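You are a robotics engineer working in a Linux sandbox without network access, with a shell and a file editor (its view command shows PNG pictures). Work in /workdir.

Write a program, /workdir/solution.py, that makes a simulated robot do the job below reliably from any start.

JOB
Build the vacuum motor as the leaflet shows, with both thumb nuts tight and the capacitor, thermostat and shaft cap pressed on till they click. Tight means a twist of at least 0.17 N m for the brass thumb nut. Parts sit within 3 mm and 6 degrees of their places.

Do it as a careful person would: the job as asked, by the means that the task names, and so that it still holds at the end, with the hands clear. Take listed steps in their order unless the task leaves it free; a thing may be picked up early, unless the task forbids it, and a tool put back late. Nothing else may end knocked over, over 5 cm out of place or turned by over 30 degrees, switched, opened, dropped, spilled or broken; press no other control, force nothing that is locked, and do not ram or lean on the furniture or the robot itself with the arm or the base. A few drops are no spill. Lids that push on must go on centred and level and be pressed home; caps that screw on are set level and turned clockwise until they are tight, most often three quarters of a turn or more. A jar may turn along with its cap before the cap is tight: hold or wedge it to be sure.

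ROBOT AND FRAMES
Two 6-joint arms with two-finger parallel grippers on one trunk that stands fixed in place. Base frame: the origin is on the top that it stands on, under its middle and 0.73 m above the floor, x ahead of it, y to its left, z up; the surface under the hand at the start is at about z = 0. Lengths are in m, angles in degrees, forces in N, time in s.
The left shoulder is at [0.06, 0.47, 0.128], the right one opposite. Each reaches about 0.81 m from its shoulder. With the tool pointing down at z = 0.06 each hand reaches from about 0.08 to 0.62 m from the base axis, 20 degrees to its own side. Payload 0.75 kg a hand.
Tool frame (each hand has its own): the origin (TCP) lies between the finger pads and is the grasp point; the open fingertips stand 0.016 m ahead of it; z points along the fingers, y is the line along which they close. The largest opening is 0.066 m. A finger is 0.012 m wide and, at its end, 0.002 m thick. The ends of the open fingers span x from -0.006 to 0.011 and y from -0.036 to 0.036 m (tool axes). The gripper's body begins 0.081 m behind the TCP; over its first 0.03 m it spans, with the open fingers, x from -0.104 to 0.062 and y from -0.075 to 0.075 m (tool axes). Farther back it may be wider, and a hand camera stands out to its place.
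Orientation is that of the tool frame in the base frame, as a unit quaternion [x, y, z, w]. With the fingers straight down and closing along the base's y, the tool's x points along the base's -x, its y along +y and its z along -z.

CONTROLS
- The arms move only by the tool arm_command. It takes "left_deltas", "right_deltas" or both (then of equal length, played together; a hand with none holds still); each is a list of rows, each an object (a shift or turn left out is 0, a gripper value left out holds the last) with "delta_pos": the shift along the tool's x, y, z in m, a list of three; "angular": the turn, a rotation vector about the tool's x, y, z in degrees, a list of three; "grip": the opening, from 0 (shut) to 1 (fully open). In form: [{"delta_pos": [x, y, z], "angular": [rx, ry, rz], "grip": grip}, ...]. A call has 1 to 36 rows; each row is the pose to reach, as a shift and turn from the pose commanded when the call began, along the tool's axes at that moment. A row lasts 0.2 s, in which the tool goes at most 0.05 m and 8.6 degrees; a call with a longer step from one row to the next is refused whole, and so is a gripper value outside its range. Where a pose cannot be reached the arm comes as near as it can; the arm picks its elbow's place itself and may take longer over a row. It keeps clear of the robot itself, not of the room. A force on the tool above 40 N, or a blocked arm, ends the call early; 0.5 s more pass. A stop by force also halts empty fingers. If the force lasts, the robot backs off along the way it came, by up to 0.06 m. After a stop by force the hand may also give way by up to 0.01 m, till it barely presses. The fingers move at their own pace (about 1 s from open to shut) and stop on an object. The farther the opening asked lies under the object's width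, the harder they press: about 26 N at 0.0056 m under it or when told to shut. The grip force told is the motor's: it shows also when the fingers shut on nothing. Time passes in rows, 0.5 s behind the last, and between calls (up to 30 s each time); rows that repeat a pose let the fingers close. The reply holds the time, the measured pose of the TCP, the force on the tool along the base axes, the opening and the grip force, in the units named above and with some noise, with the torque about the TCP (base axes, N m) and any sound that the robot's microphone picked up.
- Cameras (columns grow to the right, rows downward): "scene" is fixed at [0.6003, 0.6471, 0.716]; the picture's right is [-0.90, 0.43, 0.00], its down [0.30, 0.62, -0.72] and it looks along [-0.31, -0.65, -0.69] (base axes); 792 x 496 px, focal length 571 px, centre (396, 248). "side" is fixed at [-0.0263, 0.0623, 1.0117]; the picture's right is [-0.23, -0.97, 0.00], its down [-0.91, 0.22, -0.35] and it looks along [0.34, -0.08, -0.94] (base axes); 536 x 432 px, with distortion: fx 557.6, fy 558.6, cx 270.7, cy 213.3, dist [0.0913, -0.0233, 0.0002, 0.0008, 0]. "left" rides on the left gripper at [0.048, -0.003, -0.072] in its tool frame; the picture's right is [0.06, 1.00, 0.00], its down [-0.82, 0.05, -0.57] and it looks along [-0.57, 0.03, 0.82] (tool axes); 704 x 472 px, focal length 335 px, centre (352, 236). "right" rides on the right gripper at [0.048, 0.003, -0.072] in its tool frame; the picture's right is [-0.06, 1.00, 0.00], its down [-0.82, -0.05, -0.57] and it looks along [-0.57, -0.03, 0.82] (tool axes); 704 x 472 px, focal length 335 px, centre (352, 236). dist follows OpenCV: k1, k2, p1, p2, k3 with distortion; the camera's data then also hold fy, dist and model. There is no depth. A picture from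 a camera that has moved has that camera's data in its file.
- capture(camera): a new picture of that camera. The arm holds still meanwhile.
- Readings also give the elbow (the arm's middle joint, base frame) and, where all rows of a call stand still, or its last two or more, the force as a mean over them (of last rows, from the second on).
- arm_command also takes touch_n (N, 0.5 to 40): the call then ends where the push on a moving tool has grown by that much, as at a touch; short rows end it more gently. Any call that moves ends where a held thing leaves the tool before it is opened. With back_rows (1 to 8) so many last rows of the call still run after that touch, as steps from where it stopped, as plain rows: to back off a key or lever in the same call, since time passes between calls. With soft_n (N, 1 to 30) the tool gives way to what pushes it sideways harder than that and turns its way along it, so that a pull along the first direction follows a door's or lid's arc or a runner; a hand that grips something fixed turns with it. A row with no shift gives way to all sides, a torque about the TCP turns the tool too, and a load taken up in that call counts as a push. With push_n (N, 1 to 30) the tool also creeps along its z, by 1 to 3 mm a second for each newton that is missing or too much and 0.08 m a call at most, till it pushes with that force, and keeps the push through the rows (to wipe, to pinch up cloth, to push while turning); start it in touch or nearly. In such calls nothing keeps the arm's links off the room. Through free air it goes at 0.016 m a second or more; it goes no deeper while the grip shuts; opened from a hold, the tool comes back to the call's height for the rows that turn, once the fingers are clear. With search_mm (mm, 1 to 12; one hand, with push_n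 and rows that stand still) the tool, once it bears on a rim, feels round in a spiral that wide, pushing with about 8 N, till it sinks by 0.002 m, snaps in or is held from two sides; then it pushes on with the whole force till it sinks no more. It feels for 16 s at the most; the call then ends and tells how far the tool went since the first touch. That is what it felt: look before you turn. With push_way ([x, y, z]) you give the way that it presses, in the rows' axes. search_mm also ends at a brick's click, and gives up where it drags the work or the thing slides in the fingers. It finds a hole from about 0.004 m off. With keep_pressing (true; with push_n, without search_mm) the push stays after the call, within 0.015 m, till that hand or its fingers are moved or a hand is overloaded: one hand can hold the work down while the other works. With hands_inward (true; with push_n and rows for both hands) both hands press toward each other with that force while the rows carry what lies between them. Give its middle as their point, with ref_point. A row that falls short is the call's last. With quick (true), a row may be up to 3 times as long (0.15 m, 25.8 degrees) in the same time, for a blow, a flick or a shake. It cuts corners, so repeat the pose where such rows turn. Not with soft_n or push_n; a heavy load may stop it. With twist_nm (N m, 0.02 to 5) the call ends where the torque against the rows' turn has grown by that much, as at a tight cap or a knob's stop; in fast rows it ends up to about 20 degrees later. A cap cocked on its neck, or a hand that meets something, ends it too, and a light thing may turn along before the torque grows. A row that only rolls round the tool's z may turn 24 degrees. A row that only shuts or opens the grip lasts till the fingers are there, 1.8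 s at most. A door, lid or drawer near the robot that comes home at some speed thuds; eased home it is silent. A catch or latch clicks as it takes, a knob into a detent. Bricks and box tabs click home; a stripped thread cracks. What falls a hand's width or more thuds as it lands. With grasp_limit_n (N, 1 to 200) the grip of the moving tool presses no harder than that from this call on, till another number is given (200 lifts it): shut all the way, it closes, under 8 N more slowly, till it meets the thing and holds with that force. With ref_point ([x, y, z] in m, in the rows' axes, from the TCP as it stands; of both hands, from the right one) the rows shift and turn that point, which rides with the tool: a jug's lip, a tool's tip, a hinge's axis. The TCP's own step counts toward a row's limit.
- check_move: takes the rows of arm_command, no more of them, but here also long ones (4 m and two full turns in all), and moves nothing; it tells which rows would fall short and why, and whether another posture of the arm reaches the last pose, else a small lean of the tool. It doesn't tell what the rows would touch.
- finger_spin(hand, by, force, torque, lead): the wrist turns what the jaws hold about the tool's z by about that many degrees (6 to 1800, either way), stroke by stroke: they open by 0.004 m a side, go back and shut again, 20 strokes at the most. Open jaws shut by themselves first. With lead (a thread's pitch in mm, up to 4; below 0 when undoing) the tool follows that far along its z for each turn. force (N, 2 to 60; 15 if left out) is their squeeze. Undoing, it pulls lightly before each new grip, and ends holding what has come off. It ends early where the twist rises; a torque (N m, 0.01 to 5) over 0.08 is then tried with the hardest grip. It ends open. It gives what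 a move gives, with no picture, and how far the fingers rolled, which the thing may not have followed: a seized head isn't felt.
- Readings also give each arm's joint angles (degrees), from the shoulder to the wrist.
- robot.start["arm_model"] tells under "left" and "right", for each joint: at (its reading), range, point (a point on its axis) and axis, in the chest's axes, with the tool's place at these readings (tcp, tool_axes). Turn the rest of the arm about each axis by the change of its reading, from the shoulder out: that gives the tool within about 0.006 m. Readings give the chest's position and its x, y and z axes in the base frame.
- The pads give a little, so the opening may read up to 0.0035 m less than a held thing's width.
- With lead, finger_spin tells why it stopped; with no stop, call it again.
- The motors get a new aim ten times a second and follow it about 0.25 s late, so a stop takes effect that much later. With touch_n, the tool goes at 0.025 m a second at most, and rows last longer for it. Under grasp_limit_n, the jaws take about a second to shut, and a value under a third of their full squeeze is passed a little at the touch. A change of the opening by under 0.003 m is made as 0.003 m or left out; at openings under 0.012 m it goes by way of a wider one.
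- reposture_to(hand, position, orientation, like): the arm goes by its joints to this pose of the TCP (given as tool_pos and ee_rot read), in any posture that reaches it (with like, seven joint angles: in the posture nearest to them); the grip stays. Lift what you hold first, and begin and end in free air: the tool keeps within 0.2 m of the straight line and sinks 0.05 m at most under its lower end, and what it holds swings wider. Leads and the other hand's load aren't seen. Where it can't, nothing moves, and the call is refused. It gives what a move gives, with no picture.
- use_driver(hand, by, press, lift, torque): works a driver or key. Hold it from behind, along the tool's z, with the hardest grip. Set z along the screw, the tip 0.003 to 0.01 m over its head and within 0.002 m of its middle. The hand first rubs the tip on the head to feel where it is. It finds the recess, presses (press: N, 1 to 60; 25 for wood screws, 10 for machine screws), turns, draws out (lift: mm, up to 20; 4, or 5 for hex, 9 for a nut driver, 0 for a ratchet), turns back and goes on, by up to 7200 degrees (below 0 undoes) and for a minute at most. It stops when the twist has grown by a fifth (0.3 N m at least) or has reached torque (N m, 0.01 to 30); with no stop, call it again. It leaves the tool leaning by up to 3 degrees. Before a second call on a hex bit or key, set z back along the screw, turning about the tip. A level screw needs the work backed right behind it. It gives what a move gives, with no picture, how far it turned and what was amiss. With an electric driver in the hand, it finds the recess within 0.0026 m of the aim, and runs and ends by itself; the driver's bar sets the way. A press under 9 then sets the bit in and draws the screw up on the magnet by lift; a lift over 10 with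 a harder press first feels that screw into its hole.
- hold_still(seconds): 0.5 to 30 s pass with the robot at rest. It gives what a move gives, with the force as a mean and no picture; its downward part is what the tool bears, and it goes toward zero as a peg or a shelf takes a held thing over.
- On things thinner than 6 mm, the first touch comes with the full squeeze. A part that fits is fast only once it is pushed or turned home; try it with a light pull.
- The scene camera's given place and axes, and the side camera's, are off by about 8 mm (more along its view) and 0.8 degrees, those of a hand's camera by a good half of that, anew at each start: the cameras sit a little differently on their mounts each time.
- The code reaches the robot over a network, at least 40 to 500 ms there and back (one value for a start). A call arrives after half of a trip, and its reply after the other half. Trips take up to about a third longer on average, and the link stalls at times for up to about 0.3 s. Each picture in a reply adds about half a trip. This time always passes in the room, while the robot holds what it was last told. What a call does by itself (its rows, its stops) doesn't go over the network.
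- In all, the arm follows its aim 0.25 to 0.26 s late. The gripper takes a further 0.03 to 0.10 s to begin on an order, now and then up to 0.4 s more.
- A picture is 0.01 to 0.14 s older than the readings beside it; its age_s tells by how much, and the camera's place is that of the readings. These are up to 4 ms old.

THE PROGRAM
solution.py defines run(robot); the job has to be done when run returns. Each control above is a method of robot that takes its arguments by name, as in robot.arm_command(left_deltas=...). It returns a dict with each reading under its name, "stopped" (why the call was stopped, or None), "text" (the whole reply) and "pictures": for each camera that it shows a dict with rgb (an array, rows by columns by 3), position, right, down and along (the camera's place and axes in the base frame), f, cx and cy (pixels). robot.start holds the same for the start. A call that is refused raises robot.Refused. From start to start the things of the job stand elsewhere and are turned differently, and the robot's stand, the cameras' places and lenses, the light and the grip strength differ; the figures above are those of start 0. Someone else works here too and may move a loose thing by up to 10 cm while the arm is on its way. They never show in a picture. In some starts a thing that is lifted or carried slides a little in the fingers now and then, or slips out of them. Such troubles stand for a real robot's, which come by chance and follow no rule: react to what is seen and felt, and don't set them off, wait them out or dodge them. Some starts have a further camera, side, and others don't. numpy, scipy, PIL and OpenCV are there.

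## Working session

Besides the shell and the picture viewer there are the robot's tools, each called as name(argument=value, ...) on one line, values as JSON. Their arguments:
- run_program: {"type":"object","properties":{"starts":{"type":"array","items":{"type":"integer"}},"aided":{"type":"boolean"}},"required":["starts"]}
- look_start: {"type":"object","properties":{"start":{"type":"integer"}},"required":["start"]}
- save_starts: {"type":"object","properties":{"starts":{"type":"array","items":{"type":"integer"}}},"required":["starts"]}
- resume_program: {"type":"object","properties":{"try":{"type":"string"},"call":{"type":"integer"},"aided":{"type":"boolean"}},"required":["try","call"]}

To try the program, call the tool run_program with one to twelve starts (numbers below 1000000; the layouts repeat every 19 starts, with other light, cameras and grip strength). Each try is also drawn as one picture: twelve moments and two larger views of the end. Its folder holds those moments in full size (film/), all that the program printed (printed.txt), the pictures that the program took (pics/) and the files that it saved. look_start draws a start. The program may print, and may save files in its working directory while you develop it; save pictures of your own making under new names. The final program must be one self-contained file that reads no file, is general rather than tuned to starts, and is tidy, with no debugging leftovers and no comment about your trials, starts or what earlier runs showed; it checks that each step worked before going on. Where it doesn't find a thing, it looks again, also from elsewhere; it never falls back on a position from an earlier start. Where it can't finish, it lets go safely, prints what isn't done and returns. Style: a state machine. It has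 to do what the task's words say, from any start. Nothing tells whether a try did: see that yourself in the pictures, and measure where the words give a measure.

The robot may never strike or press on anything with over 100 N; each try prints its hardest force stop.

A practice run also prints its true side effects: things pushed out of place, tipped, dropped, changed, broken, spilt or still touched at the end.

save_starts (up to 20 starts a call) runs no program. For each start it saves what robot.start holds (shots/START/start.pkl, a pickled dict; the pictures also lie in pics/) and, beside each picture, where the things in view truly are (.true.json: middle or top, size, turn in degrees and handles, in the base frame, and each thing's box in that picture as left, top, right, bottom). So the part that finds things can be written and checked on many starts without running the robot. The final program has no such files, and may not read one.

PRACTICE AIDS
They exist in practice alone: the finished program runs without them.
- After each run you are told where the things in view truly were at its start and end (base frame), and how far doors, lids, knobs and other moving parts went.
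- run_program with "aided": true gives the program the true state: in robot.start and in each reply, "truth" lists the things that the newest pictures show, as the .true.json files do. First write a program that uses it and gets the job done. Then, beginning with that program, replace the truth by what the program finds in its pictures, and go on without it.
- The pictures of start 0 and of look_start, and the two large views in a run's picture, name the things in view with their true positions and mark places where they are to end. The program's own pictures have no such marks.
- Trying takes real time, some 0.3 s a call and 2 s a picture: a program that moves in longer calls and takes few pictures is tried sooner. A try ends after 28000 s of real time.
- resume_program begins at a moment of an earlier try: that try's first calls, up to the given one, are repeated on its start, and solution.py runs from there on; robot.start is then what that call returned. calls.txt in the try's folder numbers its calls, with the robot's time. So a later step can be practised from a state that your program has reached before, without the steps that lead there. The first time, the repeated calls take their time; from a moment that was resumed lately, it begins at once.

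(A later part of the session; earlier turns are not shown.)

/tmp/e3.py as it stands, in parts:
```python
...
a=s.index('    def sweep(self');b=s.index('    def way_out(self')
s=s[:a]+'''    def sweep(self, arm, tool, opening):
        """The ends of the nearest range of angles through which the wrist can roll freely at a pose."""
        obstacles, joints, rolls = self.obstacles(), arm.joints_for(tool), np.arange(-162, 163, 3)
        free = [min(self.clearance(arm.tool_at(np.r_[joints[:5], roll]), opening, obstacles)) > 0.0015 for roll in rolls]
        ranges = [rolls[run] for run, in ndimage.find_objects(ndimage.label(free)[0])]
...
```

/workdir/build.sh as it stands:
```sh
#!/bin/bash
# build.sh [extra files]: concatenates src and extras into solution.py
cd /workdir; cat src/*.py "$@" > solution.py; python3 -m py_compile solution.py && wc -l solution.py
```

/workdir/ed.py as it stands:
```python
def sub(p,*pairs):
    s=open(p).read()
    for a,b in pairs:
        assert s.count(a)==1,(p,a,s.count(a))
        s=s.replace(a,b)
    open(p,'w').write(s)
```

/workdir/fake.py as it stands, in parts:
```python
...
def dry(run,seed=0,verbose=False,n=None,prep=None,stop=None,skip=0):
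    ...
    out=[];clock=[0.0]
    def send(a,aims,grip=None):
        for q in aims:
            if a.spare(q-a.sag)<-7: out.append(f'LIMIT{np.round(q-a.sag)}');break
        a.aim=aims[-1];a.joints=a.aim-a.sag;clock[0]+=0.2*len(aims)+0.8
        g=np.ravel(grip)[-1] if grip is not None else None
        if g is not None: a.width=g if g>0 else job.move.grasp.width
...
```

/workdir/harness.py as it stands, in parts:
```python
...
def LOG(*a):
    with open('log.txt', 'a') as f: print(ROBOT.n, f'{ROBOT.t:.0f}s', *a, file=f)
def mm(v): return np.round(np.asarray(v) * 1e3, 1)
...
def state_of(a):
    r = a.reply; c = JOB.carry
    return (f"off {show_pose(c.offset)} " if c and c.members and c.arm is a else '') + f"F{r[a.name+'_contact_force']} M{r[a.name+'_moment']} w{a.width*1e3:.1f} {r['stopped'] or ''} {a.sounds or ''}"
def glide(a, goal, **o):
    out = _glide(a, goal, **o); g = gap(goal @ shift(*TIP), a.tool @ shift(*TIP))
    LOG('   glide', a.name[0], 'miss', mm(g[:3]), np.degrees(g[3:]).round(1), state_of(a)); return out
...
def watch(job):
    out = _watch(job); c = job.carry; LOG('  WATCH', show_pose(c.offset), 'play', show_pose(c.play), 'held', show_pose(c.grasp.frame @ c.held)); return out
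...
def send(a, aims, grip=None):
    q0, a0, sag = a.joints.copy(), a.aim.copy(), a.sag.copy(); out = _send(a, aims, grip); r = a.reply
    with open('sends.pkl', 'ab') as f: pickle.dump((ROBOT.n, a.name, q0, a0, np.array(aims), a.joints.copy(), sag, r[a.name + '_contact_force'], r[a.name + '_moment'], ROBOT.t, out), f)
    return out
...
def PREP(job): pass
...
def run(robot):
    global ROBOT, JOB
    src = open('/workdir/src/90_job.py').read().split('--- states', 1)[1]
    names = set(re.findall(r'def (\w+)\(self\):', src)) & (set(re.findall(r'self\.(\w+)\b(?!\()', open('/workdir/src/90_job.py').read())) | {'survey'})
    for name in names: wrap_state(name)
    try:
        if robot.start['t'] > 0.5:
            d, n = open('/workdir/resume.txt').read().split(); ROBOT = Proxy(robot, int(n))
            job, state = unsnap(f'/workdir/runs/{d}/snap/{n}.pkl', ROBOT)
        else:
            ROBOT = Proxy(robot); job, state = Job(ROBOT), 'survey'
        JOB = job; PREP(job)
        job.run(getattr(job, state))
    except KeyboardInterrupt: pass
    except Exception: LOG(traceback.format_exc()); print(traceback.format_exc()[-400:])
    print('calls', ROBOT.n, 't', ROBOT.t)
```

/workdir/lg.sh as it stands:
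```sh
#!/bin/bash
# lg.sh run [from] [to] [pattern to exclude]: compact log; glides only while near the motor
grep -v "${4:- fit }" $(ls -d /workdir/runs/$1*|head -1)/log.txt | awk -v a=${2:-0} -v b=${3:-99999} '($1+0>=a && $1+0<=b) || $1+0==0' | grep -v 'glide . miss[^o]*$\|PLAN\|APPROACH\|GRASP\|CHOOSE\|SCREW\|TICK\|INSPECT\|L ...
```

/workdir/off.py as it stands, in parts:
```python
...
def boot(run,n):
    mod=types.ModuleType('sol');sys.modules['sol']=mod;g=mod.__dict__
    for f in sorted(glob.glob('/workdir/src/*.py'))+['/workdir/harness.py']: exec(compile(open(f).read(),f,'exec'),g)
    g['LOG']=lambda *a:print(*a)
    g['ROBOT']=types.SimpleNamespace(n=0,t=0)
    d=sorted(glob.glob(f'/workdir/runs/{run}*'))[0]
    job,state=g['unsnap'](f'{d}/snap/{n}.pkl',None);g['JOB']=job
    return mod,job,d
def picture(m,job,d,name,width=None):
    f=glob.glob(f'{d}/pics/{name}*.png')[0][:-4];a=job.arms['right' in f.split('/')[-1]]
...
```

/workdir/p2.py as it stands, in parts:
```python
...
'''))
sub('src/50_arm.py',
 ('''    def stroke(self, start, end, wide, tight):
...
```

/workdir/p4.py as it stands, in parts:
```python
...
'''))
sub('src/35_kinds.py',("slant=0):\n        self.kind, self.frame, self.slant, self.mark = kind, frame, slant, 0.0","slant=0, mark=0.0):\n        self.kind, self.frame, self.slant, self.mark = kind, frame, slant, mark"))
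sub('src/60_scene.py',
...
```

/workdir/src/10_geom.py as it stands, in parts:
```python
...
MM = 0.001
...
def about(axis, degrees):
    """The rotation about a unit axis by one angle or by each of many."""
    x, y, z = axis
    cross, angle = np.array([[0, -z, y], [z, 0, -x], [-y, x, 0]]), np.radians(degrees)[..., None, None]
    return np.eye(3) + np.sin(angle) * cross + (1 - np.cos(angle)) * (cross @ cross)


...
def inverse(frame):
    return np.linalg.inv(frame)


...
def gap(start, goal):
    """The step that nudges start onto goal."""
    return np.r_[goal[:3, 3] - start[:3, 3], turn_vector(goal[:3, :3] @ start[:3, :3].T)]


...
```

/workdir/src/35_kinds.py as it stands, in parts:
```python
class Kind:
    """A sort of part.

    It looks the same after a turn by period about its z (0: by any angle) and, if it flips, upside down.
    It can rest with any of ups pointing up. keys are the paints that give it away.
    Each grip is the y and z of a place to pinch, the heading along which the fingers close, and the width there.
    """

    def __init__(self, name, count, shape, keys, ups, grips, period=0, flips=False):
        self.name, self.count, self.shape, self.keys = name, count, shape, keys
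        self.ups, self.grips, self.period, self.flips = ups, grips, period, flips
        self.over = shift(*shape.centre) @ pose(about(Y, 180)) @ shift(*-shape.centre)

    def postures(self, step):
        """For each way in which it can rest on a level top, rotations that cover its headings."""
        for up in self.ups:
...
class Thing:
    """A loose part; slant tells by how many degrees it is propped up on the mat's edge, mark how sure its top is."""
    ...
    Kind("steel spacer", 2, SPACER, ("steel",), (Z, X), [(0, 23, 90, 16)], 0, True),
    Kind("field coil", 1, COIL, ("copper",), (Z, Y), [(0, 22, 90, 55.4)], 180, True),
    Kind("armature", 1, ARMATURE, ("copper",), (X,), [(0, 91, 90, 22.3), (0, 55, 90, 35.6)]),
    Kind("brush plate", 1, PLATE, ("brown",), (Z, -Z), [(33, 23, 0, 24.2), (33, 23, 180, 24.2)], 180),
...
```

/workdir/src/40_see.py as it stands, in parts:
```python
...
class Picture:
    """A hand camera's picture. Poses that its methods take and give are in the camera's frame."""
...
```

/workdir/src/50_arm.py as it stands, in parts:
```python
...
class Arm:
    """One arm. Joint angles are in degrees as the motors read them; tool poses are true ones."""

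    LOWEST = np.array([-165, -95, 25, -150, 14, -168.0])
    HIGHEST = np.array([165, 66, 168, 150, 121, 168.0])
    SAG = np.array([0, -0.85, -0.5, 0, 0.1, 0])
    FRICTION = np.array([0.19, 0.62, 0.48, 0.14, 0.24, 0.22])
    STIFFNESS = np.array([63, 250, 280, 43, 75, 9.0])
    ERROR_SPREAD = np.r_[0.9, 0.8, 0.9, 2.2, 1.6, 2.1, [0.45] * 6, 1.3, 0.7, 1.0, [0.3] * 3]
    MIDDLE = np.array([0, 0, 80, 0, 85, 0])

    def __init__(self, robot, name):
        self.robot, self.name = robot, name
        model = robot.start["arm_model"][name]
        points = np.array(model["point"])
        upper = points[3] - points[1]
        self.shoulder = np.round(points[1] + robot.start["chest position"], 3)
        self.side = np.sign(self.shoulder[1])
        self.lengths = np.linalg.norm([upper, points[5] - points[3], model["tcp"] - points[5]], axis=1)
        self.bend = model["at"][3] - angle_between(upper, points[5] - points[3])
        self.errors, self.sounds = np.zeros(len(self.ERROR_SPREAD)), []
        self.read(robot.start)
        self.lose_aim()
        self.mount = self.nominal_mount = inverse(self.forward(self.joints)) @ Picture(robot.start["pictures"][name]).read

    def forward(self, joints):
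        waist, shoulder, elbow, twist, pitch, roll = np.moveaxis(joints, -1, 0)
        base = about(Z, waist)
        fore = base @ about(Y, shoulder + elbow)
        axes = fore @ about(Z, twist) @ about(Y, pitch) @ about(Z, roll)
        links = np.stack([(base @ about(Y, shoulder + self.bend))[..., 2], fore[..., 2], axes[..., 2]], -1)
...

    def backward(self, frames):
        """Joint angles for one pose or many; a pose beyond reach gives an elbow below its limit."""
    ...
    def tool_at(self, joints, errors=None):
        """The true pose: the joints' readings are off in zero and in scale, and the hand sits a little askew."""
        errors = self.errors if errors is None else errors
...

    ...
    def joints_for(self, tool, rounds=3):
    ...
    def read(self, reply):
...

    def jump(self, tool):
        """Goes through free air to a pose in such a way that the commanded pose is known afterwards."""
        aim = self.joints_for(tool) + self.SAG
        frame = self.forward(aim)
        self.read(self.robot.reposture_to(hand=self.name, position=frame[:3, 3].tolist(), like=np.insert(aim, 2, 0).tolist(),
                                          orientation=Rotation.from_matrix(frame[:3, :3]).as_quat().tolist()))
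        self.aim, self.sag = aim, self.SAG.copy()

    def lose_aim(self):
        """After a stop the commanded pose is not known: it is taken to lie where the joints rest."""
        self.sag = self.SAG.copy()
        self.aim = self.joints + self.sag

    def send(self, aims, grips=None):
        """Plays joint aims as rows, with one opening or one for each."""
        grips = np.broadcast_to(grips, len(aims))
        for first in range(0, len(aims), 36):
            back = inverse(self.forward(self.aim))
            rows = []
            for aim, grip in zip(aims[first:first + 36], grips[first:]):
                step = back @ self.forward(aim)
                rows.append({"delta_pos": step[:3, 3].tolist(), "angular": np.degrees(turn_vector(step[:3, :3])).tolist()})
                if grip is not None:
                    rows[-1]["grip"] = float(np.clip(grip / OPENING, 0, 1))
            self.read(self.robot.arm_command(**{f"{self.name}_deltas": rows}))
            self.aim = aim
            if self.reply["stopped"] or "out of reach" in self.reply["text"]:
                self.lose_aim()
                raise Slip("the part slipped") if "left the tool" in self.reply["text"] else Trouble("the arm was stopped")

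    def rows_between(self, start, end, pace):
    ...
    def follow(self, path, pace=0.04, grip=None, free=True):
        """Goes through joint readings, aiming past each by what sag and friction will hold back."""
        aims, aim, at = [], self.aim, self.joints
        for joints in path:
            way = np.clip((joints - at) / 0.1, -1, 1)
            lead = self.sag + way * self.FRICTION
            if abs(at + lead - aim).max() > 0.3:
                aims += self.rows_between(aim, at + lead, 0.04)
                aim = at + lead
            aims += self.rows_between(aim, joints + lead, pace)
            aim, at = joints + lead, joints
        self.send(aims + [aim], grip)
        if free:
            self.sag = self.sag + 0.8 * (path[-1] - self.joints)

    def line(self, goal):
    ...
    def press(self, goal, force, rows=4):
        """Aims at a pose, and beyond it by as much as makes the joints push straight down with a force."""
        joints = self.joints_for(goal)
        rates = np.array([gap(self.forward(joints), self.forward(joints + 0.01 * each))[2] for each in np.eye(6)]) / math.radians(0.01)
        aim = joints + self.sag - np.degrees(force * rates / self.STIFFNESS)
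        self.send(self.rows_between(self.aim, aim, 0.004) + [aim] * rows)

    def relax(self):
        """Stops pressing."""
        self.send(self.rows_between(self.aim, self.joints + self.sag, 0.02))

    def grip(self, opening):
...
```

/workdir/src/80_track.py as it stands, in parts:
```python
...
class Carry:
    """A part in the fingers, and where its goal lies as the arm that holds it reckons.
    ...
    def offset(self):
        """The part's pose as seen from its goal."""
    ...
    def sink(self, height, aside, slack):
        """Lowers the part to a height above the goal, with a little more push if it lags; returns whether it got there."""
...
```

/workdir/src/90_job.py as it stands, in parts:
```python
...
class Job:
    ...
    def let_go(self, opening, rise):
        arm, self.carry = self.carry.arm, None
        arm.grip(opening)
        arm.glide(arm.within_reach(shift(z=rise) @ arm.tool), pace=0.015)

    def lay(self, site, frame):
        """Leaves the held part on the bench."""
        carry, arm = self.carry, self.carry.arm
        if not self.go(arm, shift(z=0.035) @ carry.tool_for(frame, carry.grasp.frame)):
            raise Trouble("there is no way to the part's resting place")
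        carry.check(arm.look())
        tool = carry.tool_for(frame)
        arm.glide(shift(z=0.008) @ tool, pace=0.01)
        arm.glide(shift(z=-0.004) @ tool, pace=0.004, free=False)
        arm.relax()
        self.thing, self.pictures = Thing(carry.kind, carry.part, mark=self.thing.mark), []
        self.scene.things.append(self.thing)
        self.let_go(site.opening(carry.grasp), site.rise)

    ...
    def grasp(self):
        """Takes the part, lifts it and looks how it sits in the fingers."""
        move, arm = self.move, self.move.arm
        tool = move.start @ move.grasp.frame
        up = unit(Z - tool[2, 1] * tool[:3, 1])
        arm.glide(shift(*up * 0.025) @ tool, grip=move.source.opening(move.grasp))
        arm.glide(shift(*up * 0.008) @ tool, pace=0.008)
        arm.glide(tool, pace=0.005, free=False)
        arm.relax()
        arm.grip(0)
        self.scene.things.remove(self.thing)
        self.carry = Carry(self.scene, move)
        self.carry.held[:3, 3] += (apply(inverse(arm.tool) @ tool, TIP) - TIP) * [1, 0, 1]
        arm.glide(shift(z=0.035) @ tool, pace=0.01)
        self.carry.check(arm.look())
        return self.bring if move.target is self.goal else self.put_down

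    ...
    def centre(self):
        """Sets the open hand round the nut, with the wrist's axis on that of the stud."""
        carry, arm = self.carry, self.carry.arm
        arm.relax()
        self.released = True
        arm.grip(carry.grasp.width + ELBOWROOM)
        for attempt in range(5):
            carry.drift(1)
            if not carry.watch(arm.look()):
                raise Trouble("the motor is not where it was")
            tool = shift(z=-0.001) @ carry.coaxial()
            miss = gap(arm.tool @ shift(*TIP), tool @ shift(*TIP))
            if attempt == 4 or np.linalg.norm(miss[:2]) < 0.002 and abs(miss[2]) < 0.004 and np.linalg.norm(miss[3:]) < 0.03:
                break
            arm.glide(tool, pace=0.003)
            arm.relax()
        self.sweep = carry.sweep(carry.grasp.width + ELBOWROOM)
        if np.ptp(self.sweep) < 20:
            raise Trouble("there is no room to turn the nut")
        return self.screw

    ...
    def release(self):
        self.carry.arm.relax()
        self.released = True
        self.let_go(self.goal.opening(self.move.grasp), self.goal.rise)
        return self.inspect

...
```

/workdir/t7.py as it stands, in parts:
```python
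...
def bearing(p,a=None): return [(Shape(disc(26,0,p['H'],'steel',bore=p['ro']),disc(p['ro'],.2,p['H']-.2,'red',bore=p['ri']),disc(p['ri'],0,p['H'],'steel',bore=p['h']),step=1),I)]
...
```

```bash
cd /workdir && cat > /tmp/e5.py <<'EOF'
from ed import sub
sub('src/50_arm.py',('''    SAG = np.array([0, -0.85, -0.5, 0, 0.1, 0])
    FRICTION = np.array([0.19, 0.62, 0.48, 0.14, 0.24, 0.22])
''','''    LOADS = np.array([[0, 0, 0], [1, 0.45, 0.12], [0, 1, 0.3], [0, 0, 0], [0, 0, 1], [0, 0, 0]])
    SAG, SAG_BY_LOAD = np.array([[0, -0.18, 0.1, 0, 0, 0], [0, -0.88, -0.63, 0, -0.15, 0]])
    FRICTION, FRICTION_BY_LOAD = np.array([[0.12, 0.32, 0.42, 0.18, 0.2, 0.18], [0, 0.51, 0, 0, 0.08, 0]])
'''),
('''        self.errors, self.sounds = np.zeros(len(self.ERROR_SPREAD)), []
''','''        self.errors, self.sounds, self.burden = np.zeros(len(self.ERROR_SPREAD)), [], 0
'''),
('''    def jump(self, tool):''','''    def aim_for(self, joints, way=0, push=0):
        """The aim that brings the joints to rest at these readings, coming from a direction, and then pushes down."""
        frame = self.forward(joints)
        slopes = np.sin(np.radians([joints[1] + self.bend, joints[1] + joints[2]]))
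        loads = self.LOADS @ [*slopes, frame[:3, 2] @ about(Z, joints[0])[:, 0]]
        rises = (self.forward(joints + 0.01 * np.eye(6))[:, 2, 3] - frame[2, 3]) / math.radians(0.01)
        sag = self.SAG + self.SAG_BY_LOAD * loads + np.degrees((self.burden - push) * rises / self.STIFFNESS)
        return joints + sag + self.lag + way * (self.FRICTION + self.FRICTION_BY_LOAD * abs(loads))

    def jump(self, tool):'''),
('''        aim = self.joints_for(tool) + self.SAG
''','''        aim = self.aim_for(self.joints_for(tool))
'''),
('''        self.aim, self.sag = aim, self.SAG.copy()
''','''        self.aim = aim
'''),
('''        self.sag = self.SAG.copy()
        self.aim = self.joints + self.sag
''','''        self.lag = np.zeros(6)
        self.aim = self.aim_for(self.joints)
'''),
('''        """Goes through joint readings, aiming past each by what sag and friction will hold back."""
''','''        """Goes through joint readings. What they fall short by in free air is made up for in the next moves near by."""
'''),
('''            lead = self.sag + way * self.FRICTION
            if abs(at + lead - aim).max() > 0.3:
                aims += self.rows_between(aim, at + lead, 0.04)
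                aim = at + lead
            aims += self.rows_between(aim, joints + lead, pace)
            aim, at = joints + lead, joints
        self.send(aims + [aim], grip)
        if free:
            self.sag = self.sag + 0.8 * (path[-1] - self.joints)
''','''            taut = self.aim_for(at, way)
            self.lag = self.lag * np.exp(-abs(joints - at) / 12)
            if abs(taut - aim).max() > 0.3:
                aims += self.rows_between(aim, taut, 0.04)
                aim = taut
            aims += self.rows_between(aim, self.aim_for(joints, way), pace)
            aim, at = aims[-1], joints
        self.send(aims + [aim], grip)
        if free:
            self.lag = self.lag + (0.45 if pace < 0.02 else 0.2) * (path[-1] - self.joints)
'''),
('''        joints = self.joints_for(goal)
        rates = np.array([gap(self.forward(joints), self.forward(joints + 0.01 * each))[2] for each in np.eye(6)]) / math.radians(0.01)
        aim = joints + self.sag - np.degrees(force * rates / self.STIFFNESS)
''','''        aim = self.aim_for(self.joints_for(goal), push=force)
'''),
('''        """Stops pressing."""
        self.send(self.rows_between(self.aim, self.joints + self.sag, 0.02))''','''        """Stops pressing and bearing."""
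        self.burden = 0
        self.send(self.rows_between(self.aim, self.aim_for(self.joints), 0.02))'''))
sub('src/35_kinds.py',('''    Each grip is the y and z of a place to pinch, the heading along which the fingers close, and the width there.
''','''    Each grip is the y and z of a place to pinch, the heading along which the fingers close, and the width there.
    Its weight in newtons is given where the arm sags under it.
'''),('period=0, flips=False):','period=0, flips=False, weight=0):'),
('self.ups, self.grips, self.period, self.flips = ups, grips, period, flips','self.ups, self.grips, self.period, self.flips, self.weight = ups, grips, period, flips, weight'),
('[(0, 22, 90, 55.4)], 180, True)','[(0, 22, 90, 55.4)], 180, True, 2.5)'),('(0, 55, 90, 35.6)])','(0, 55, 90, 35.6)], weight=2.5)'))
sub('src/90_job.py',('''        self.carry = Carry(self.scene, move)
''','''        self.carry, arm.burden = Carry(self.scene, move), self.thing.kind.weight
'''),('''        arm, self.carry = self.carry.arm, None
        arm.grip(opening)''','''        arm, self.carry = self.carry.arm, None
        arm.relax()
        arm.grip(opening)'''),('''        arm.relax()
        self.thing, self.pictures = Thing(carry.kind''','''        self.thing, self.pictures = Thing(carry.kind'''),('''        self.carry.arm.relax()
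        self.released = True
        self.let_go(''','''        self.released = True
        self.let_go('''))
sub('harness.py',('a.sag.copy(); out','a.lag.copy(); out'),('''        JOB = job; PREP(job)''','''        for a in job.arms: vars(a).setdefault('lag', np.zeros(6)); vars(a).setdefault('burden', 0)
        JOB = job; PREP(job)'''))
sub('off.py',("g['JOB']=job\n","g['JOB']=job\n    for a in job.arms: vars(a).setdefault('lag', np.zeros(6)); vars(a).setdefault('burden', 0)\n"))
sub('fake.py',("    def send(a,aims,grip=None):","    m.Arm.aim_for=lambda a,q,way=0,push=0:q\n    for a in job.arms: a.sag=np.zeros(6)\n    def send(a,aims,grip=None):"))
EOF
python3 /tmp/e5.py; grep -n "sag" src/50_arm.py; ls runs/032_start0/snap | sort -n | sed -n 15,30p | tr '\n' ' '; ./lg.sh 032_start0 197 207 xxx
```

```text
177:        sag = self.SAG + self.SAG_BY_LOAD * loads + np.degrees((self.burden - push) * rises / self.STIFFNESS)
178:        return joints + sag + self.lag + way * (self.FRICTION + self.FRICTION_BY_LOAD * abs(loads))
131.pkl 138.pkl 146.pkl 151.pkl 158.pkl 162.pkl 177.pkl 178.pkl 180.pkl 183.pkl 185.pkl 190.pkl 197.pkl 202.pkl 272.pkl 288.pkl 0 0s SURVEY thermostat cpu2 05:23 146MB
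197 547s fit l n1 0.82 shown 0.89 d [-0.2 1. 0.9]
197 547s fit l n1 0.82 shown 0.89 d [-0.2 1. 1.1]
197 547s CHECK held [1.6 -0.1 2.4] [-0.7 -0.8 -0.] w24.3 
197 547s BRING bearing cpu463 06:33 389MB
202 570s INSERT bearing cpu464 06:33 389MB
204 570s fit l n1 0.85 shown 0.89 d [0. -0. 0.4]
204 570s fit l n1 0.86 shown 0.88 d [0.1 -0.1 1.2]
204 570s CHECK held [1.9 -0.1 2.4] [-0.7 -0.8 0.] w24.3 
204 570s fit l n5 0.70 shown 0.57 d [-0.2 0.8 0.6]
204 570s fit r n5 0.66 shown 0.91 d [-0.3 -0.1 1.1]
204 570s fit r n1 0.68 shown 1.00 d [0.3 0. 0.7]
204 570s WATCH [2.1 0.4 16.7] [-0.2 -0.3 0.1] held [1.6 -0.1 2.5] [-0.7 -0.7 0.]
205 573s off [0.3 -1.1 10.1] [-0.2 -0.3 -0.] F[-2.9, 0.7, 3.0] w24.3 
207 573s fit l n1 0.85 shown 0.89 d [0. -0.1 0.3]
207 573s fit l n1 0.86 shown 0.88 d [0.1 -0.1 0.9]
207 573s CHECK held [1.8 -0.1 2.4] [-0.7 -0.7 0.] w24.3 
207 573s fit l n5 0.69 shown 0.51 d [0.1 -0. -0.4]
207 573s fit r n5 0.66 shown 0.92 d [-0.3 -0. 1.2]
207 573s fit r n1 0.76 shown 1.00 d [0.2 0.1 0.5]
207 573s WATCH [-1. 0. 9.2] [-0.1 -0.2 0.1] held [1.6 -0.1 2.5] [-0.7 -0.7 0.]
```

```bash
cd /workdir && cat > exp.py <<'EOF'
def PREP(job):
    for k,v in dict(pictures=[],twist=0,turned=0).items(): vars(job).setdefault(k,v)
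    c=job.carry;a=c.arm
    job.watch();a.glide(c.tool_at(.010),pace=.008);job.watch()
    def down(aside):
        a.glide(c.tool_at(.004,aside),pace=.004);return c.sink(-.004,aside,.0018)
    def up():
        a.glide(c.tool_at(.010,c.offset[:2,3]),pace=.008,free=False);job.watch()
    offs=np.array([(1.5,0),(0,1.5),(-1.5,0),(0,-1.5),(2,2),(-2,-2)])*MM
    for aside in offs:
        LOG('OWN',aside*1e3)
        if not down(aside):
            for turn_ in range(3):
                ang=np.linspace(turn_*360,turn_*360+360,9+3*turn_)[1:]
                a.follow([a.joints_for(c.tool_at(-.004,.0007*(.5+t/360)*about(Z,t)[:2,0])) for t in ang],pace=.002,free=False)
                LOG('  ring',turn_,state_of(a))
                if c.offset[2,3]<-.0015: break
        up()
    for aside in offs:
        LOG('BUILTIN',aside*1e3)
        if not down(aside):
            r=ROBOT.arm_command(**{a.name+'_deltas':[{}]*3},push_n=5,search_mm=4,push_way=(a.forward(a.aim)[:3,:3].T@-Z).tolist());a.read(r)
            LOG('  after',state_of(a),'defl',(a.aim-a.joints).round(2).tolist())
            a.lose_aim()
        up();a.glide(c.tool_at(.014),pace=.008);a.jump(c.tool_at(.014));job.watch()
    raise KeyboardInterrupt
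EOF
./build.sh harness.py exp.py; echo "032_start0 202" > resume.txt
```

```text
2459 solution.py
```

resume_program(try="032_start0", call=202)

```text
start 0: the program ran to its end; ended at 728 s after 64 calls; force stops 0; side effects: mo housing is still touched; mo bearing is still touched; picture: runs/039_start0/film.png
truly, at the start (base frame, m): motor housing middle [0.32, -0.01, 0.092], turned -90.0 degrees; ball bearing middle [0.201, 0.069, 0.006], turned 59.0 degrees; ball bearing middle [0.335, -0.269, 0.018], turned -4.0 degrees; long steel spacer middle [0.164, 0.183, 0.016], turned -170.0 degrees; short nylon spacer middle [0.385, -0.265, 0.022], turned 82.0 degrees; long steel spacer middle [0.225, 0.331, 0.028], turned 29.0 degrees; short nylon spacer middle [0.205, -0.022, 0.008], turned 90.0 degrees; field coil middle [0.38, 0.355, 0.03], turned -152.0 degrees; armature middle [0.347, 0.14, 0.03], turned 137.0 degrees; brush plate middle [0.46, 0.205, 0.029], turned -90.0 degrees; carbon brush middle [0.367, -0.181, 0.021], turned -65.0 degrees; carbon brush middle [0.482, 0.014, 0.021], turned 124.0 degrees; end bracket middle [0.435, -0.16, 0.019], turned -90.0 degrees; cooling fan middle [0.368, -0.362, 0.024], turned 114.0 degrees; brass thumb nut middle [0.44, -0.28, 0.023], turned -44.0 degrees; brass thumb nut middle [0.495, -0.297, 0.023], turned 94.0 degrees
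truly, at the end (base frame, m): motor housing middle [0.322, -0.01, 0.092], turned -90.0 degrees; ball bearing middle [0.327, -0.005, 0.067], turned -29.0 degrees; ball bearing middle [0.335, -0.269, 0.018], turned -4.0 degrees; long steel spacer middle [0.164, 0.183, 0.016], turned -170.0 degrees; short nylon spacer middle [0.385, -0.265, 0.022], turned 82.0 degrees; long steel spacer middle [0.225, 0.331, 0.028], turned 30.0 degrees; short nylon spacer middle [0.205, -0.022, 0.008], turned 90.0 degrees; field coil middle [0.38, 0.355, 0.03], turned -152.0 degrees; armature middle [0.348, 0.14, 0.03], turned 137.0 degrees; brush plate middle [0.46, 0.205, 0.029], turned -90.0 degrees; carbon brush middle [0.367, -0.181, 0.021], turned -65.0 degrees; carbon brush middle [0.483, 0.013, 0.021], turned 125.0 degrees; end bracket middle [0.435, -0.16, 0.019], turned -90.0 degrees; cooling fan middle [0.368, -0.362, 0.024], turned 114.0 degrees; brass thumb nut middle [0.44, -0.28, 0.023], turned -44.0 degrees; brass thumb nut middle [0.495, -0.297, 0.023], turned 94.0 degrees
^^^^^^^^^^^^^^^^^^^^^^^^
  File "solution.py", line 2302, in call
    s.n += 1; out = f(**kw); s.t = out.get('t', s.t); s.last = out
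                    ~^^^^^^
    return self._answer()
           ~~~~~~~~~~~~^^
Refused: it found no way there; nothing moved

calls 266 t 727.5
```

```bash
cd /workdir && W=260 ./lg.sh 039 200 880 ' fit \|CHECK' | sed 's/ held.*//;s/ w24.3//'
```

```text
204 0s WATCH [2.1 0.4 16.7] [-0.1 -0.4 0.1]
205 573s off [-0.4 -0.8 9.4] [0.1 0. -0.1] F[1.1, -1.5, 4.1] 
207 573s WATCH [-1.9 0.1 8.4] [0.2 0.1 0.1]
207 573s OWN [1.5 0.]
208 575s off [2.1 -0.6 3.3] [-0. 0.1 0.] F[-7.0, 7.8, 1.5] 
209 577s off [2. -0.3 0.2] [-0.1 -0.2 0.1] F[-3.2, 6.0, 10.4] 
210 578s shove off [2.2 -0.1 0.1] [-0.1 -0.5 0.1] F[-4.9, 10.3, 13.7] 
211 582s ring 0 off [1.7 -0.5 -0.4] [-0.6 -0.1 0.5] F[-5.8, 8.8, 4.5] 
212 587s ring 1 off [1.5 -0.2 -0.2] [0.3 -0.2 0.5] F[-9.0, 8.2, 5.4] 
213 593s ring 2 off [1.6 -0.1 -0.2] [0.1 0. 0.6] F[-9.6, 11.2, 4.6] 
214 594s off [1.1 -0.3 9.4] [0.3 0.2 0.5] F[0.5, -2.1, -7.4] 
216 594s WATCH [-0.3 0.3 8.8] [0.5 0.2 0.7]
216 594s OWN [0. 1.5]
217 597s off [1.4 -0.1 5.] [0. 0. 0.6] F[-6.3, 7.4, 2.1] 
218 599s off [1.8 -0. 0.7] [-0.1 -0.5 0.4] F[-2.6, 4.6, 10.9] 
219 603s ring 0 off [1. -0.2 -0.] [-0.4 -0.1 0.4] F[-10.7, 11.5, 6.2] 
220 608s ring 1 off [1.1 -0. 0.1] [-0.2 -0.1 0.8] F[-9.8, 12.3, 6.2] 
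221 614s ring 2 off [1.3 0.1 0.2] [0. -0. 1.2] F[-10.1, 12.3, 5.4] 
222 616s off [0.9 -0.4 10.1] [-0. 0.2 1.1] F[0.0, -0.9, -6.7] 
224 616s WATCH [-0.2 0.3 9.3] [0.3 0.3 1.2]
224 616s OWN [-1.5 0.]
225 619s off [-1.1 -0.1 4.] [0.1 0.1 1.1] F[-1.7, -1.7, 3.7] 
226 620s off [0.5 -0.3 0.1] [-0.1 -0.4 1.] F[0.4, -1.0, 8.6] 
227 621s shove off [0.6 -0.2 0.] [-0.2 -0.5 1.1] F[-2.0, 3.5, 10.9] 
228 626s ring 0 off [1.2 -0.1 -0.] [-0.2 -0.2 1.] F[-11.0, 13.3, 7.5] 
229 631s ring 1 off [1.3 0.1 -0.] [-0.1 -0.2 1.4] F[-9.6, 10.9, 6.0] 
230 636s ring 2 off [1.3 0.2 -0.1] [-0. -0. 1.5] F[-9.8, 12.6, 4.0] 
231 638s off [0.9 -0.1 9.5] [-0.1 0.1 1.4] F[0.1, -1.1, -8.0] 
233 638s WATCH [-0.3 0.4 8.9] [0.2 0.2 1.5]
233 638s OWN [0. -1.5]
234 641s off [-0.7 -1.4 4.3] [0.3 0. 1.4] F[0.8, -1.3, 3.9] 
235 642s off [0.3 -0.4 -0.1] [0.1 -0.2 1.8] F[2.6, -1.5, 7.5] 
236 643s shove off [0.6 0. -0.1] [-0.1 -0.6 2.3] F[-1.7, 2.3, 7.7] 
237 647s ring 0 off [0.8 0.1 0.] [0. -0.5 2.5] F[-6.7, 8.6, 6.2] 
238 652s ring 1 off [0.8 0.2 -0.] [0.1 -0.3 2.6] F[-10.3, 11.3, 5.2] 
239 658s ring 2 off [0.9 0.3 -0.] [0.1 -0.2 2.9] F[-11.2, 13.4, 5.9] 
240 660s off [0.1 0.2 8.8] [0. 0.1 3.] F[0.1, -1.6, -7.2] 
242 660s WATCH [-0.8 0.8 8.2] [0.2 0.2 3.]
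242 660s OWN [2. 2.]
243 663s off [2.3 1.7 2.4] [0. 0.1 2.8] F[-7.9, 9.4, 1.6] 
244 664s off [3.2 1.7 1.6] [0.3 -0.4 2.7] F[-0.1, 0.5, 8.8] 
245 669s ring 0 off [0.8 0.2 -0.3] [-0. -0.1 2.5] F[-9.3, 11.2, 6.2] 
246 673s ring 1 off [0.8 0.2 -0.3] [0.1 -0.4 2.8] F[-9.5, 12.6, 5.3] 
247 679s ring 2 off [0.9 0.4 -0.3] [0.2 -0.4 2.9] F[-11.7, 15.9, 7.6] 
248 680s off [0.1 -0.5 8.4] [0.1 0.1 2.8] F[-0.1, -1.6, -7.3] 
250 680s WATCH [-1. 0.2 7.7] [0.2 -0. 3.]
250 680s OWN [-2. -2.]
251 683s off [-1.5 -0.5 6.7] [0.6 -0. 3.] F[2.8, -3.0, 3.5] 
252 685s off [-2.4 0.7 1.6] [0.2 -0.3 3.4] F[1.1, 0.4, 7.9] 
253 690s ring 0 off [0.7 2. 1.8] [0.2 -0.4 3.6] F[-8.4, 10.5, 7.1] 
254 695s ring 1 off [1.1 0.2 -0.2] [0.3 -0. 3.5] F[-9.8, 9.6, 5.5] 
255 700s ring 2 off [1.1 0.3 -0.3] [-0. 0.1 3.5] F[-10.8, 11.8, 6.3] 
256 702s off [0.5 -0.9 8.2] [-0.4 0.3 3.4] F[0.0, -0.6, -7.1] 
258 702s WATCH [-0.7 -0.2 7.5] [-0.2 0.6 3.5]
258 702s BUILTIN [1.5 0.]
259 705s off [1.7 -0.2 1.3] [-0.1 0.2 3.4] F[1.2, -0.6, 2.6] 
260 706s off [1.5 -0.2 0.6] [0.3 -0.4 3.1] F[-0.1, 1.1, 8.1] 
261 723s ! arm_command None ['the left tool went since the first touch: [0.0003, 0.0021, -0.0004]']
261 723s after off [-0.4 -0.2 0.1] [0.2 -1. 5.4] F[-2.9, 0.7, 10.3] defl [0.11, 0.96, -2.07, 2.07, 1.48, -0.85]
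262 724s off [-1.1 -1. 0.3] [-0.7 0.5 5.8] F[-0.5, -7.9, -5.5] 
264 724s WATCH [-1.2 0. -0.8] [-0.4 -0.1 5.9]
265 728s off [-6. 2.4 1.9] [-1.1 1.1 7.2] F[1.7, -5.1, -5.4] 
266 728s Traceback (most recent call last):
 File "solution.py", line 2429, in run
 JOB = job; PREP(job)
 ~~~~^^^^^
 File "solution.py", line 2458, in PREP
 up();a.glide(c.tool_at(.014),pace=.008);a.jump(c.tool_at(.014));job.watch()
 ~~~~~~^^^^^^^^^^^^^^^^^
 File "solution.py", line 852, in jump
 self.read(self.robot.reposture_to(hand=self.name, position=frame[:3, 3].tolist(), like=np.insert(aim, 2, 0).tolist(),
 ~~~~~~~~~~~~~~~~~~~~~~~^^^^^^^^^^^^^^^^^^^^^^^^^^^^^^^^^^^^^^^^^^^^^^^^^^^^^^^^^^^^^^^^^^^^^^^^^^^^^^^^^^^^
 orientation=Rotation.from_matrix(frame[:3, :3]).as_quat().tolist()))
 ^^^^^^^^^^^^^^^^^^^^^^^^^^^^^^^^^^^^^^^^^^^^^^^^^^^^^^^^^^^^^^^^^^^
 File "solution.py", line 2302, in call
 s.n += 1; out = f(**kw); s.t = out.get('t', s.t); s.last = out
 ~^^^^^^
 return self._answer()
 ~~~~~~~~~~~~^^
Refused: it found no way there; nothing moved
```

```bash
cd /workdir && cat > exp.py <<'EOF'
def PREP(job):
    c=job.carry;a=c.arm
    np.set_printoptions(precision=2)
    def rep(tag):
        r=a.reply;LOG(tag,'pos',mm(r[a.name+'_tool_pos']),r[a.name+'_ee_rot'],'tool',mm(a.forward(a.joints)[:3,3]),'ik',a.joints.round(2).tolist(),r[a.name+'_joint angles'])
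    def look():
        out=ROBOT.capture(camera=a.name);p=Picture(out['pictures'][a.name],a);T=p.read@inverse(a.nominal_mount)
        LOG('   pic',mm(T[:3,3]),a.backward(T).round(2).tolist(),[k for k in out if k!='pictures'][:5],out['pictures'][a.name]['age_s'])
    rep('start')
    for k in range(3):
        look();a.send([a.aim]);rep('hold')
    for h in (.010,.022,.008):
        a.glide(c.tool_at(h),pace=.008);rep('moved');look();look();a.send([a.aim]);rep('hold');look()
    a.read(ROBOT.hold_still(seconds=3));rep('still');look()
    raise KeyboardInterrupt
EOF
./build.sh harness.py exp.py; grep -h "GRASP\|CHECK\|move " runs/032_start*/log.txt | grep -A1 GRASP | grep -v '^--' | paste - - | awk '{print $4,$5,$(NF-8),$(NF-7),$(NF-6),$(NF-5),$(NF-4),$(NF-3),$(NF-2),$(NF-1),$NF}' | sed 's/cpu[0-9]*//;s/CHECK//;s/held//' | sort | head -90 | paste - -
```

```text
2448 solution.py
armature    [-2.2 -0.2 2.1] [-0.5 -0.3 -0.1] w36.0	armature   [-1.9 -1.2 1.1] [-0.7 0.8 0. ] w22.2
armature  0.5 -0.3 1. ] [-0.5 0.5 -0. ] w35.9	armature  3.9 -0.1 -0.8] [-0.1 0.3 -0. ] w35.9 SLID
armature  [-0.9 0.1 2.6] [ 0.1 0.2 -0. ] w36.1	armature  [-4.6 0.6 2.5] [ 0.5 1.2 -0.2] w22.4 SLID
bearing   [-2.1 -0. 1.7] [-0.2 -0.2 -0. ] w24.6	bearing  0.4 0.1 -0.4] [ 0.3 -0.3 0. ] w24.4
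bearing  [ 1.6 -0.1 2.4] [-0.7 -0.8 -0. ] w24.3	bearing  [-0.3 0.2 2.1] [ 0.6 -0.1 0. ] w24.7
bearing  [-0.5 0. 1.2] [ 0.1 -1.2 0. ] w24.3	brush    [-0.1 -2.3 -3.1] [-0.7 0.1 -0.1] w14.7
brush    [0.1 0.1 2.6] [-0.1 -0.4 0.4] w14.8	brush  0. -5. 2.8] [ 0.4 -0.2 -0.8] w14.9 SLID
brush  0.2 -1.2 -5.1] [-1.6 -0.2 -1. ] w14.9 SLID	brush  [-0.1 -0.4 -4.9] [ 0.7 -0.2 0.5] w15.1 SLID
brush plate  [ 0.2 -1.4 -0.2] [-0.2 -0. 0.1] w23.0	brush plate  [-0.3 -1.2 -1.8] [ 0.2 0. -0.8] w22.9
capacitor   [ 0. -2.2 -0.3] [-1.5 -0.1 0.2] w19.0	capacitor   [-0. -0.6 0.1] [ 0.8 -0.1 0.3] w18.9
capacitor   [0.1 0.5 0.8] [ 3.4 -0.1 -0.1] w18.9	capacitor  (0, 18, 90, 15.6) cost 5.5 [136. 0. 0.]
capacitor  -0.9 -2. ] [ 1.8 -0.2 -0. ] w19.0	capacitor  0.1 -2.7 -1.6] [ 0.6 -0.2 0. ] w18.9
capacitor  [ 0.1 0.5 -0.5] [ 4.7 -0. -0.3] w19.0	capacitor  [ 0.4 -3.8 -2.7] [-0.1 -0.5 0.1] w18.9 SLID
end bracket  [-1.1 -0. -1.7] [-0.2 -0.2 0. ] w53.0	end bracket [ 1.4 -0. -1. ] [-0.1 0.3 0.1] w53.0
fan   [ 1.3 -0.2 0.6] [-0.5 0.5 -0.1] w17.9	field coil   [2. 0.3 1.8] [0.9 0.4 0.6] w55.8
field coil [ 1. 0.1 -0.2] [ 0.1 -0.3 0.1] w55.9	nylon spacer 0. 0.1 -2.1] [ 0.1 -0. 0. ] w14.8
nylon spacer 0.5 0.1 -2.4] [ 0.5 0. -0. ] w14.7	nylon spacer [ 1.8 -0. -0.4] [0.2 0.2 0. ] w14.7
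nylon spacer [-0.5 0.1 -2.9] [ 0.3 1.7 -0. ] w14.7	nylon spacer [0.9 0.2 0.2] [ 0.4 0.8 -0. ] w14.8
shaft cap [ 0.1 -0.1 -0.3] [-0. 0.6 0. ] w16.1	shaft cap [-0.4 0.1 -1.5] [ 0. 0.3 -0. ] w16.1
steel spacer  [-1.2 -0.1 -2.5] [-0.2 0.7 0. ] w14.7	steel spacer [-0.1 0.1 -1.3] [ 0.3 0.3 -0. ] w14.8
steel spacer [-1.2 0.3 1.7] [ 0.7 0.6 -0. ] w14.7	steel spacer [-1.8 0.1 0.2] [ 0.2 0.5 -0. ] w14.8
steel spacer [-2.2 0.2 -4.9] [ 0.5 1. -0. ] w14.7	thermostat   [-1.1 -0.2 -0.5] [-0.3 3. -0. ] w15.0
thermostat  0.2 -2. ] [ 0.5 -0.6 0. ] w15.1	thermostat  1.6 0.1 -0.6] [ 0.2 -0.6 -0. ] w14.8
thermostat  2.9 0.3 -0.2] [ 0.9 0.4 -0. ] w14.9	thermostat  3.3 -0.2 3. ] [-0.6 -1.5 -0. ] w15.0
thermostat  [ 0.7 -0. -0.8] [-0.2 -0.4 0. ] w14.8	thermostat  [ 1.3 -0.4 -1.7] [-1.1 -1.6 -0. ] w14.8
thermostat  [ 1.8 -0.2 -0.5] [-0.5 -0. -0. ] w14.9	thermostat  [-0.5 0.1 -1.7] [ 0.3 0.3 -0. ] w15.0
thermostat  [0.5 0.1 1.4] [ 0.2 -0.3 -0. ] w14.8	thermostat  [2.4 0.2 1.4] [ 0.3 -0.6 -0. ] w15.0
thumb nut  [-0.9 0.1 1.2] [0.1 0.3 0. ] w21.0	thumb nut  [0.4 0.1 2.4] [-0.1 0.2 0. ] w20.5
thumb nut  [0.8 0. 4.1] [-0.2 0.6 0. ] w20.8	thumb nut [ 0.2 -0.1 1.1] [-0.3 0.4 0. ] w20.6
thumb nut [-0.9 -0. 1.8] [ 0. 1.6 -0. ] w20.8	thumb nut [-1.6 0.1 1.6] [ 0.2 1.6 -0. ] w20.5awk: cmd. line:1: (FILENAME=- FNR=61) fatal: attempt to access field -1
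```

resume_program(try="032_start0", call=202)

```text
start 0: the program ran to its end; ended at 587 s after 23 calls; force stops 0; side effects: mo housing is still touched; mo bearing is still touched; picture: runs/040_start0/film.png
truly, at the start (base frame, m): motor housing middle [0.32, -0.01, 0.092], turned -90.0 degrees; ball bearing middle [0.201, 0.069, 0.006], turned 59.0 degrees; ball bearing middle [0.335, -0.269, 0.018], turned -4.0 degrees; long steel spacer middle [0.164, 0.183, 0.016], turned -170.0 degrees; short nylon spacer middle [0.385, -0.265, 0.022], turned 82.0 degrees; long steel spacer middle [0.225, 0.331, 0.028], turned 29.0 degrees; short nylon spacer middle [0.205, -0.022, 0.008], turned 90.0 degrees; field coil middle [0.38, 0.355, 0.03], turned -152.0 degrees; armature middle [0.347, 0.14, 0.03], turned 137.0 degrees; brush plate middle [0.46, 0.205, 0.029], turned -90.0 degrees; carbon brush middle [0.367, -0.181, 0.021], turned -65.0 degrees; carbon brush middle [0.482, 0.014, 0.021], turned 124.0 degrees; end bracket middle [0.435, -0.16, 0.019], turned -90.0 degrees; cooling fan middle [0.368, -0.362, 0.024], turned 114.0 degrees; brass thumb nut middle [0.44, -0.28, 0.023], turned -44.0 degrees; brass thumb nut middle [0.495, -0.297, 0.023], turned 94.0 degrees
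truly, at the end (base frame, m): motor housing middle [0.32, -0.01, 0.092], turned -90.0 degrees; ball bearing middle [0.321, -0.009, 0.071], turned -36.0 degrees; ball bearing middle [0.335, -0.269, 0.018], turned -4.0 degrees; long steel spacer middle [0.164, 0.183, 0.016], turned -170.0 degrees; short nylon spacer middle [0.385, -0.265, 0.022], turned 82.0 degrees; long steel spacer middle [0.225, 0.331, 0.028], turned 29.0 degrees; short nylon spacer middle [0.205, -0.022, 0.008], turned 90.0 degrees; field coil middle [0.38, 0.355, 0.03], turned -152.0 degrees; armature middle [0.347, 0.14, 0.03], turned 137.0 degrees; brush plate middle [0.46, 0.205, 0.029], turned -90.0 degrees; carbon brush middle [0.367, -0.181, 0.021], turned -65.0 degrees; carbon brush middle [0.482, 0.014, 0.021], turned 124.0 degrees; end bracket middle [0.435, -0.16, 0.019], turned -90.0 degrees; cooling fan middle [0.368, -0.362, 0.024], turned 114.0 degrees; brass thumb nut middle [0.44, -0.28, 0.023], turned -44.0 degrees; brass thumb nut middle [0.495, -0.297, 0.023], turned 94.0 degrees
calls 225 t 586.9
```

```bash
cd /workdir && cat runs/040*/log.txt | grep -v glide
```

```text
202 0s start pos [320.1  -2.2  93.9] [0.748, 0.521, -0.34, 0.231] tool [320.1  -2.2  93.9] ik [-46.67, 27.6, 90.26, -57.3, 53.36, 96.22] [46.7, 27.6, 0.0, 90.2, 57.2, 53.4, -96.1]
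203 0s    pic [321.3  -1.   90.9] [-46.5, 27.79, 90.5, -57.43, 53.12, 96.52] ['stopped', 'text', 'taken'] 0.033
204 571s hold pos [320.3  -1.6  91.5] [0.747, 0.523, -0.339, 0.23] tool [320.3  -1.6  91.5] ik [-46.65, 27.71, 90.49, -57.33, 53.08, 96.23] [46.6, 27.8, 0.0, 90.4, 57.3, 53.2, -96.2]
205 571s    pic [321.4  -0.9  90.6] [-46.49, 27.81, 90.53, -57.44, 53.1, 96.54] ['stopped', 'text', 'taken'] 0.03
206 572s hold pos [320.3  -1.6  91.4] [0.748, 0.523, -0.34, 0.229] tool [320.3  -1.6  91.4] ik [-46.62, 27.81, 90.33, -57.26, 53.31, 96.16] [46.6, 27.8, 0.0, 90.4, 57.3, 53.2, -96.2]
207 572s    pic [321.5  -0.8  90.4] [-46.47, 27.83, 90.53, -57.44, 53.1, 96.55] ['stopped', 'text', 'taken'] 0.048
208 574s hold pos [320.3  -1.5  91.1] [0.747, 0.523, -0.34, 0.229] tool [320.3  -1.5  91.1] ik [-46.61, 27.81, 90.41, -57.36, 53.25, 96.23] [46.6, 27.8, 0.0, 90.4, 57.3, 53.2, -96.2]
209 575s moved pos [321.    2.3  82. ] [0.75, 0.521, -0.336, 0.23] tool [321.    2.3  82. ] ik [-46.34, 28.16, 91.6, -57.9, 52.42, 98.26] [46.3, 28.1, 0.0, 91.6, 57.9, 52.4, -98.3]
210 575s    pic [322.3   2.8  81.1] [-46.2, 28.21, 91.74, -58.13, 52.18, 98.66] ['stopped', 'text', 'taken'] 0.04
211 575s    pic [322.3   2.9  81.1] [-46.2, 28.2, 91.76, -58.13, 52.18, 98.66] ['stopped', 'text', 'taken'] 0.045
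212 576s hold pos [321.2   2.4  81.4] [0.75, 0.521, -0.336, 0.231] tool [321.2   2.4  81.4] ik [-46.31, 28.19, 91.71, -58.08, 52.28, 98.53] [46.3, 28.2, 0.0, 91.7, 58.0, 52.3, -98.4]
213 576s    pic [322.4   3.   80.8] [-46.19, 28.23, 91.78, -58.14, 52.17, 98.67] ['stopped', 'text', 'taken'] 0.042
214 578s moved pos [321.1   2.4  96.8] [0.751, 0.522, -0.335, 0.227] tool [321.1   2.4  96.8] ik [-46.37, 26.89, 90.38, -55.91, 53.89, 95.27] [46.3, 26.9, 0.0, 90.5, 56.0, 53.8, -95.5]
215 578s    pic [322.1   3.1  95.8] [-46.24, 26.92, 90.59, -56.15, 53.68, 95.73] ['stopped', 'text', 'taken'] 0.018
216 578s    pic [322.1   3.1  95.9] [-46.24, 26.91, 90.58, -56.13, 53.7, 95.73] ['stopped', 'text', 'taken'] 0.019
217 580s hold pos [321.3   2.1  97.5] [0.751, 0.521, -0.335, 0.228] tool [321.3   2.1  97.5] ik [-46.37, 26.87, 90.32, -55.97, 53.91, 95.37] [46.4, 26.8, 0.0, 90.4, 55.9, 53.9, -95.4]
218 580s    pic [322.4   2.9  96.7] [-46.23, 26.89, 90.47, -56.09, 53.75, 95.7] ['stopped', 'text', 'taken'] 0.047
219 582s moved pos [320.7   0.1  81.7] [0.75, 0.519, -0.34, 0.229] tool [320.7   0.1  81.7] ik [-46.39, 28.65, 91.0, -58.18, 52.88, 98.35] [46.4, 28.6, 0.0, 91.2, 58.2, 52.7, -98.4]
220 582s    pic [321.7   0.8  80.7] [-46.29, 28.64, 91.25, -58.4, 52.57, 98.71] ['stopped', 'text', 'taken'] 0.033
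221 582s    pic [321.7   0.9  80.7] [-46.28, 28.62, 91.27, -58.4, 52.57, 98.72] ['stopped', 'text', 'taken'] 0.037
222 583s hold pos [320.7   0.3  81.3] [0.75, 0.519, -0.34, 0.229] tool [320.7   0.3  81.3] ik [-46.38, 28.67, 91.06, -58.23, 52.85, 98.45] [46.4, 28.6, 0.0, 91.2, 58.2, 52.7, -98.5]
223 583s    pic [321.7   1.   80.3] [-46.28, 28.65, 91.31, -58.41, 52.53, 98.76] ['stopped', 'text', 'taken'] 0.048
224 587s still pos [320.8   0.9  80.3] [0.749, 0.521, -0.339, 0.229] tool [320.8   0.9  80.3] ik [-46.37, 28.61, 91.32, -58.27, 52.57, 98.41] [46.3, 28.6, 0.0, 91.3, 58.3, 52.6, -98.5]
225 587s    pic [322.    1.7  79.3] [-46.21, 28.69, 91.42, -58.42, 52.5, 98.8] ['stopped', 'text', 'taken'] 0.028
```

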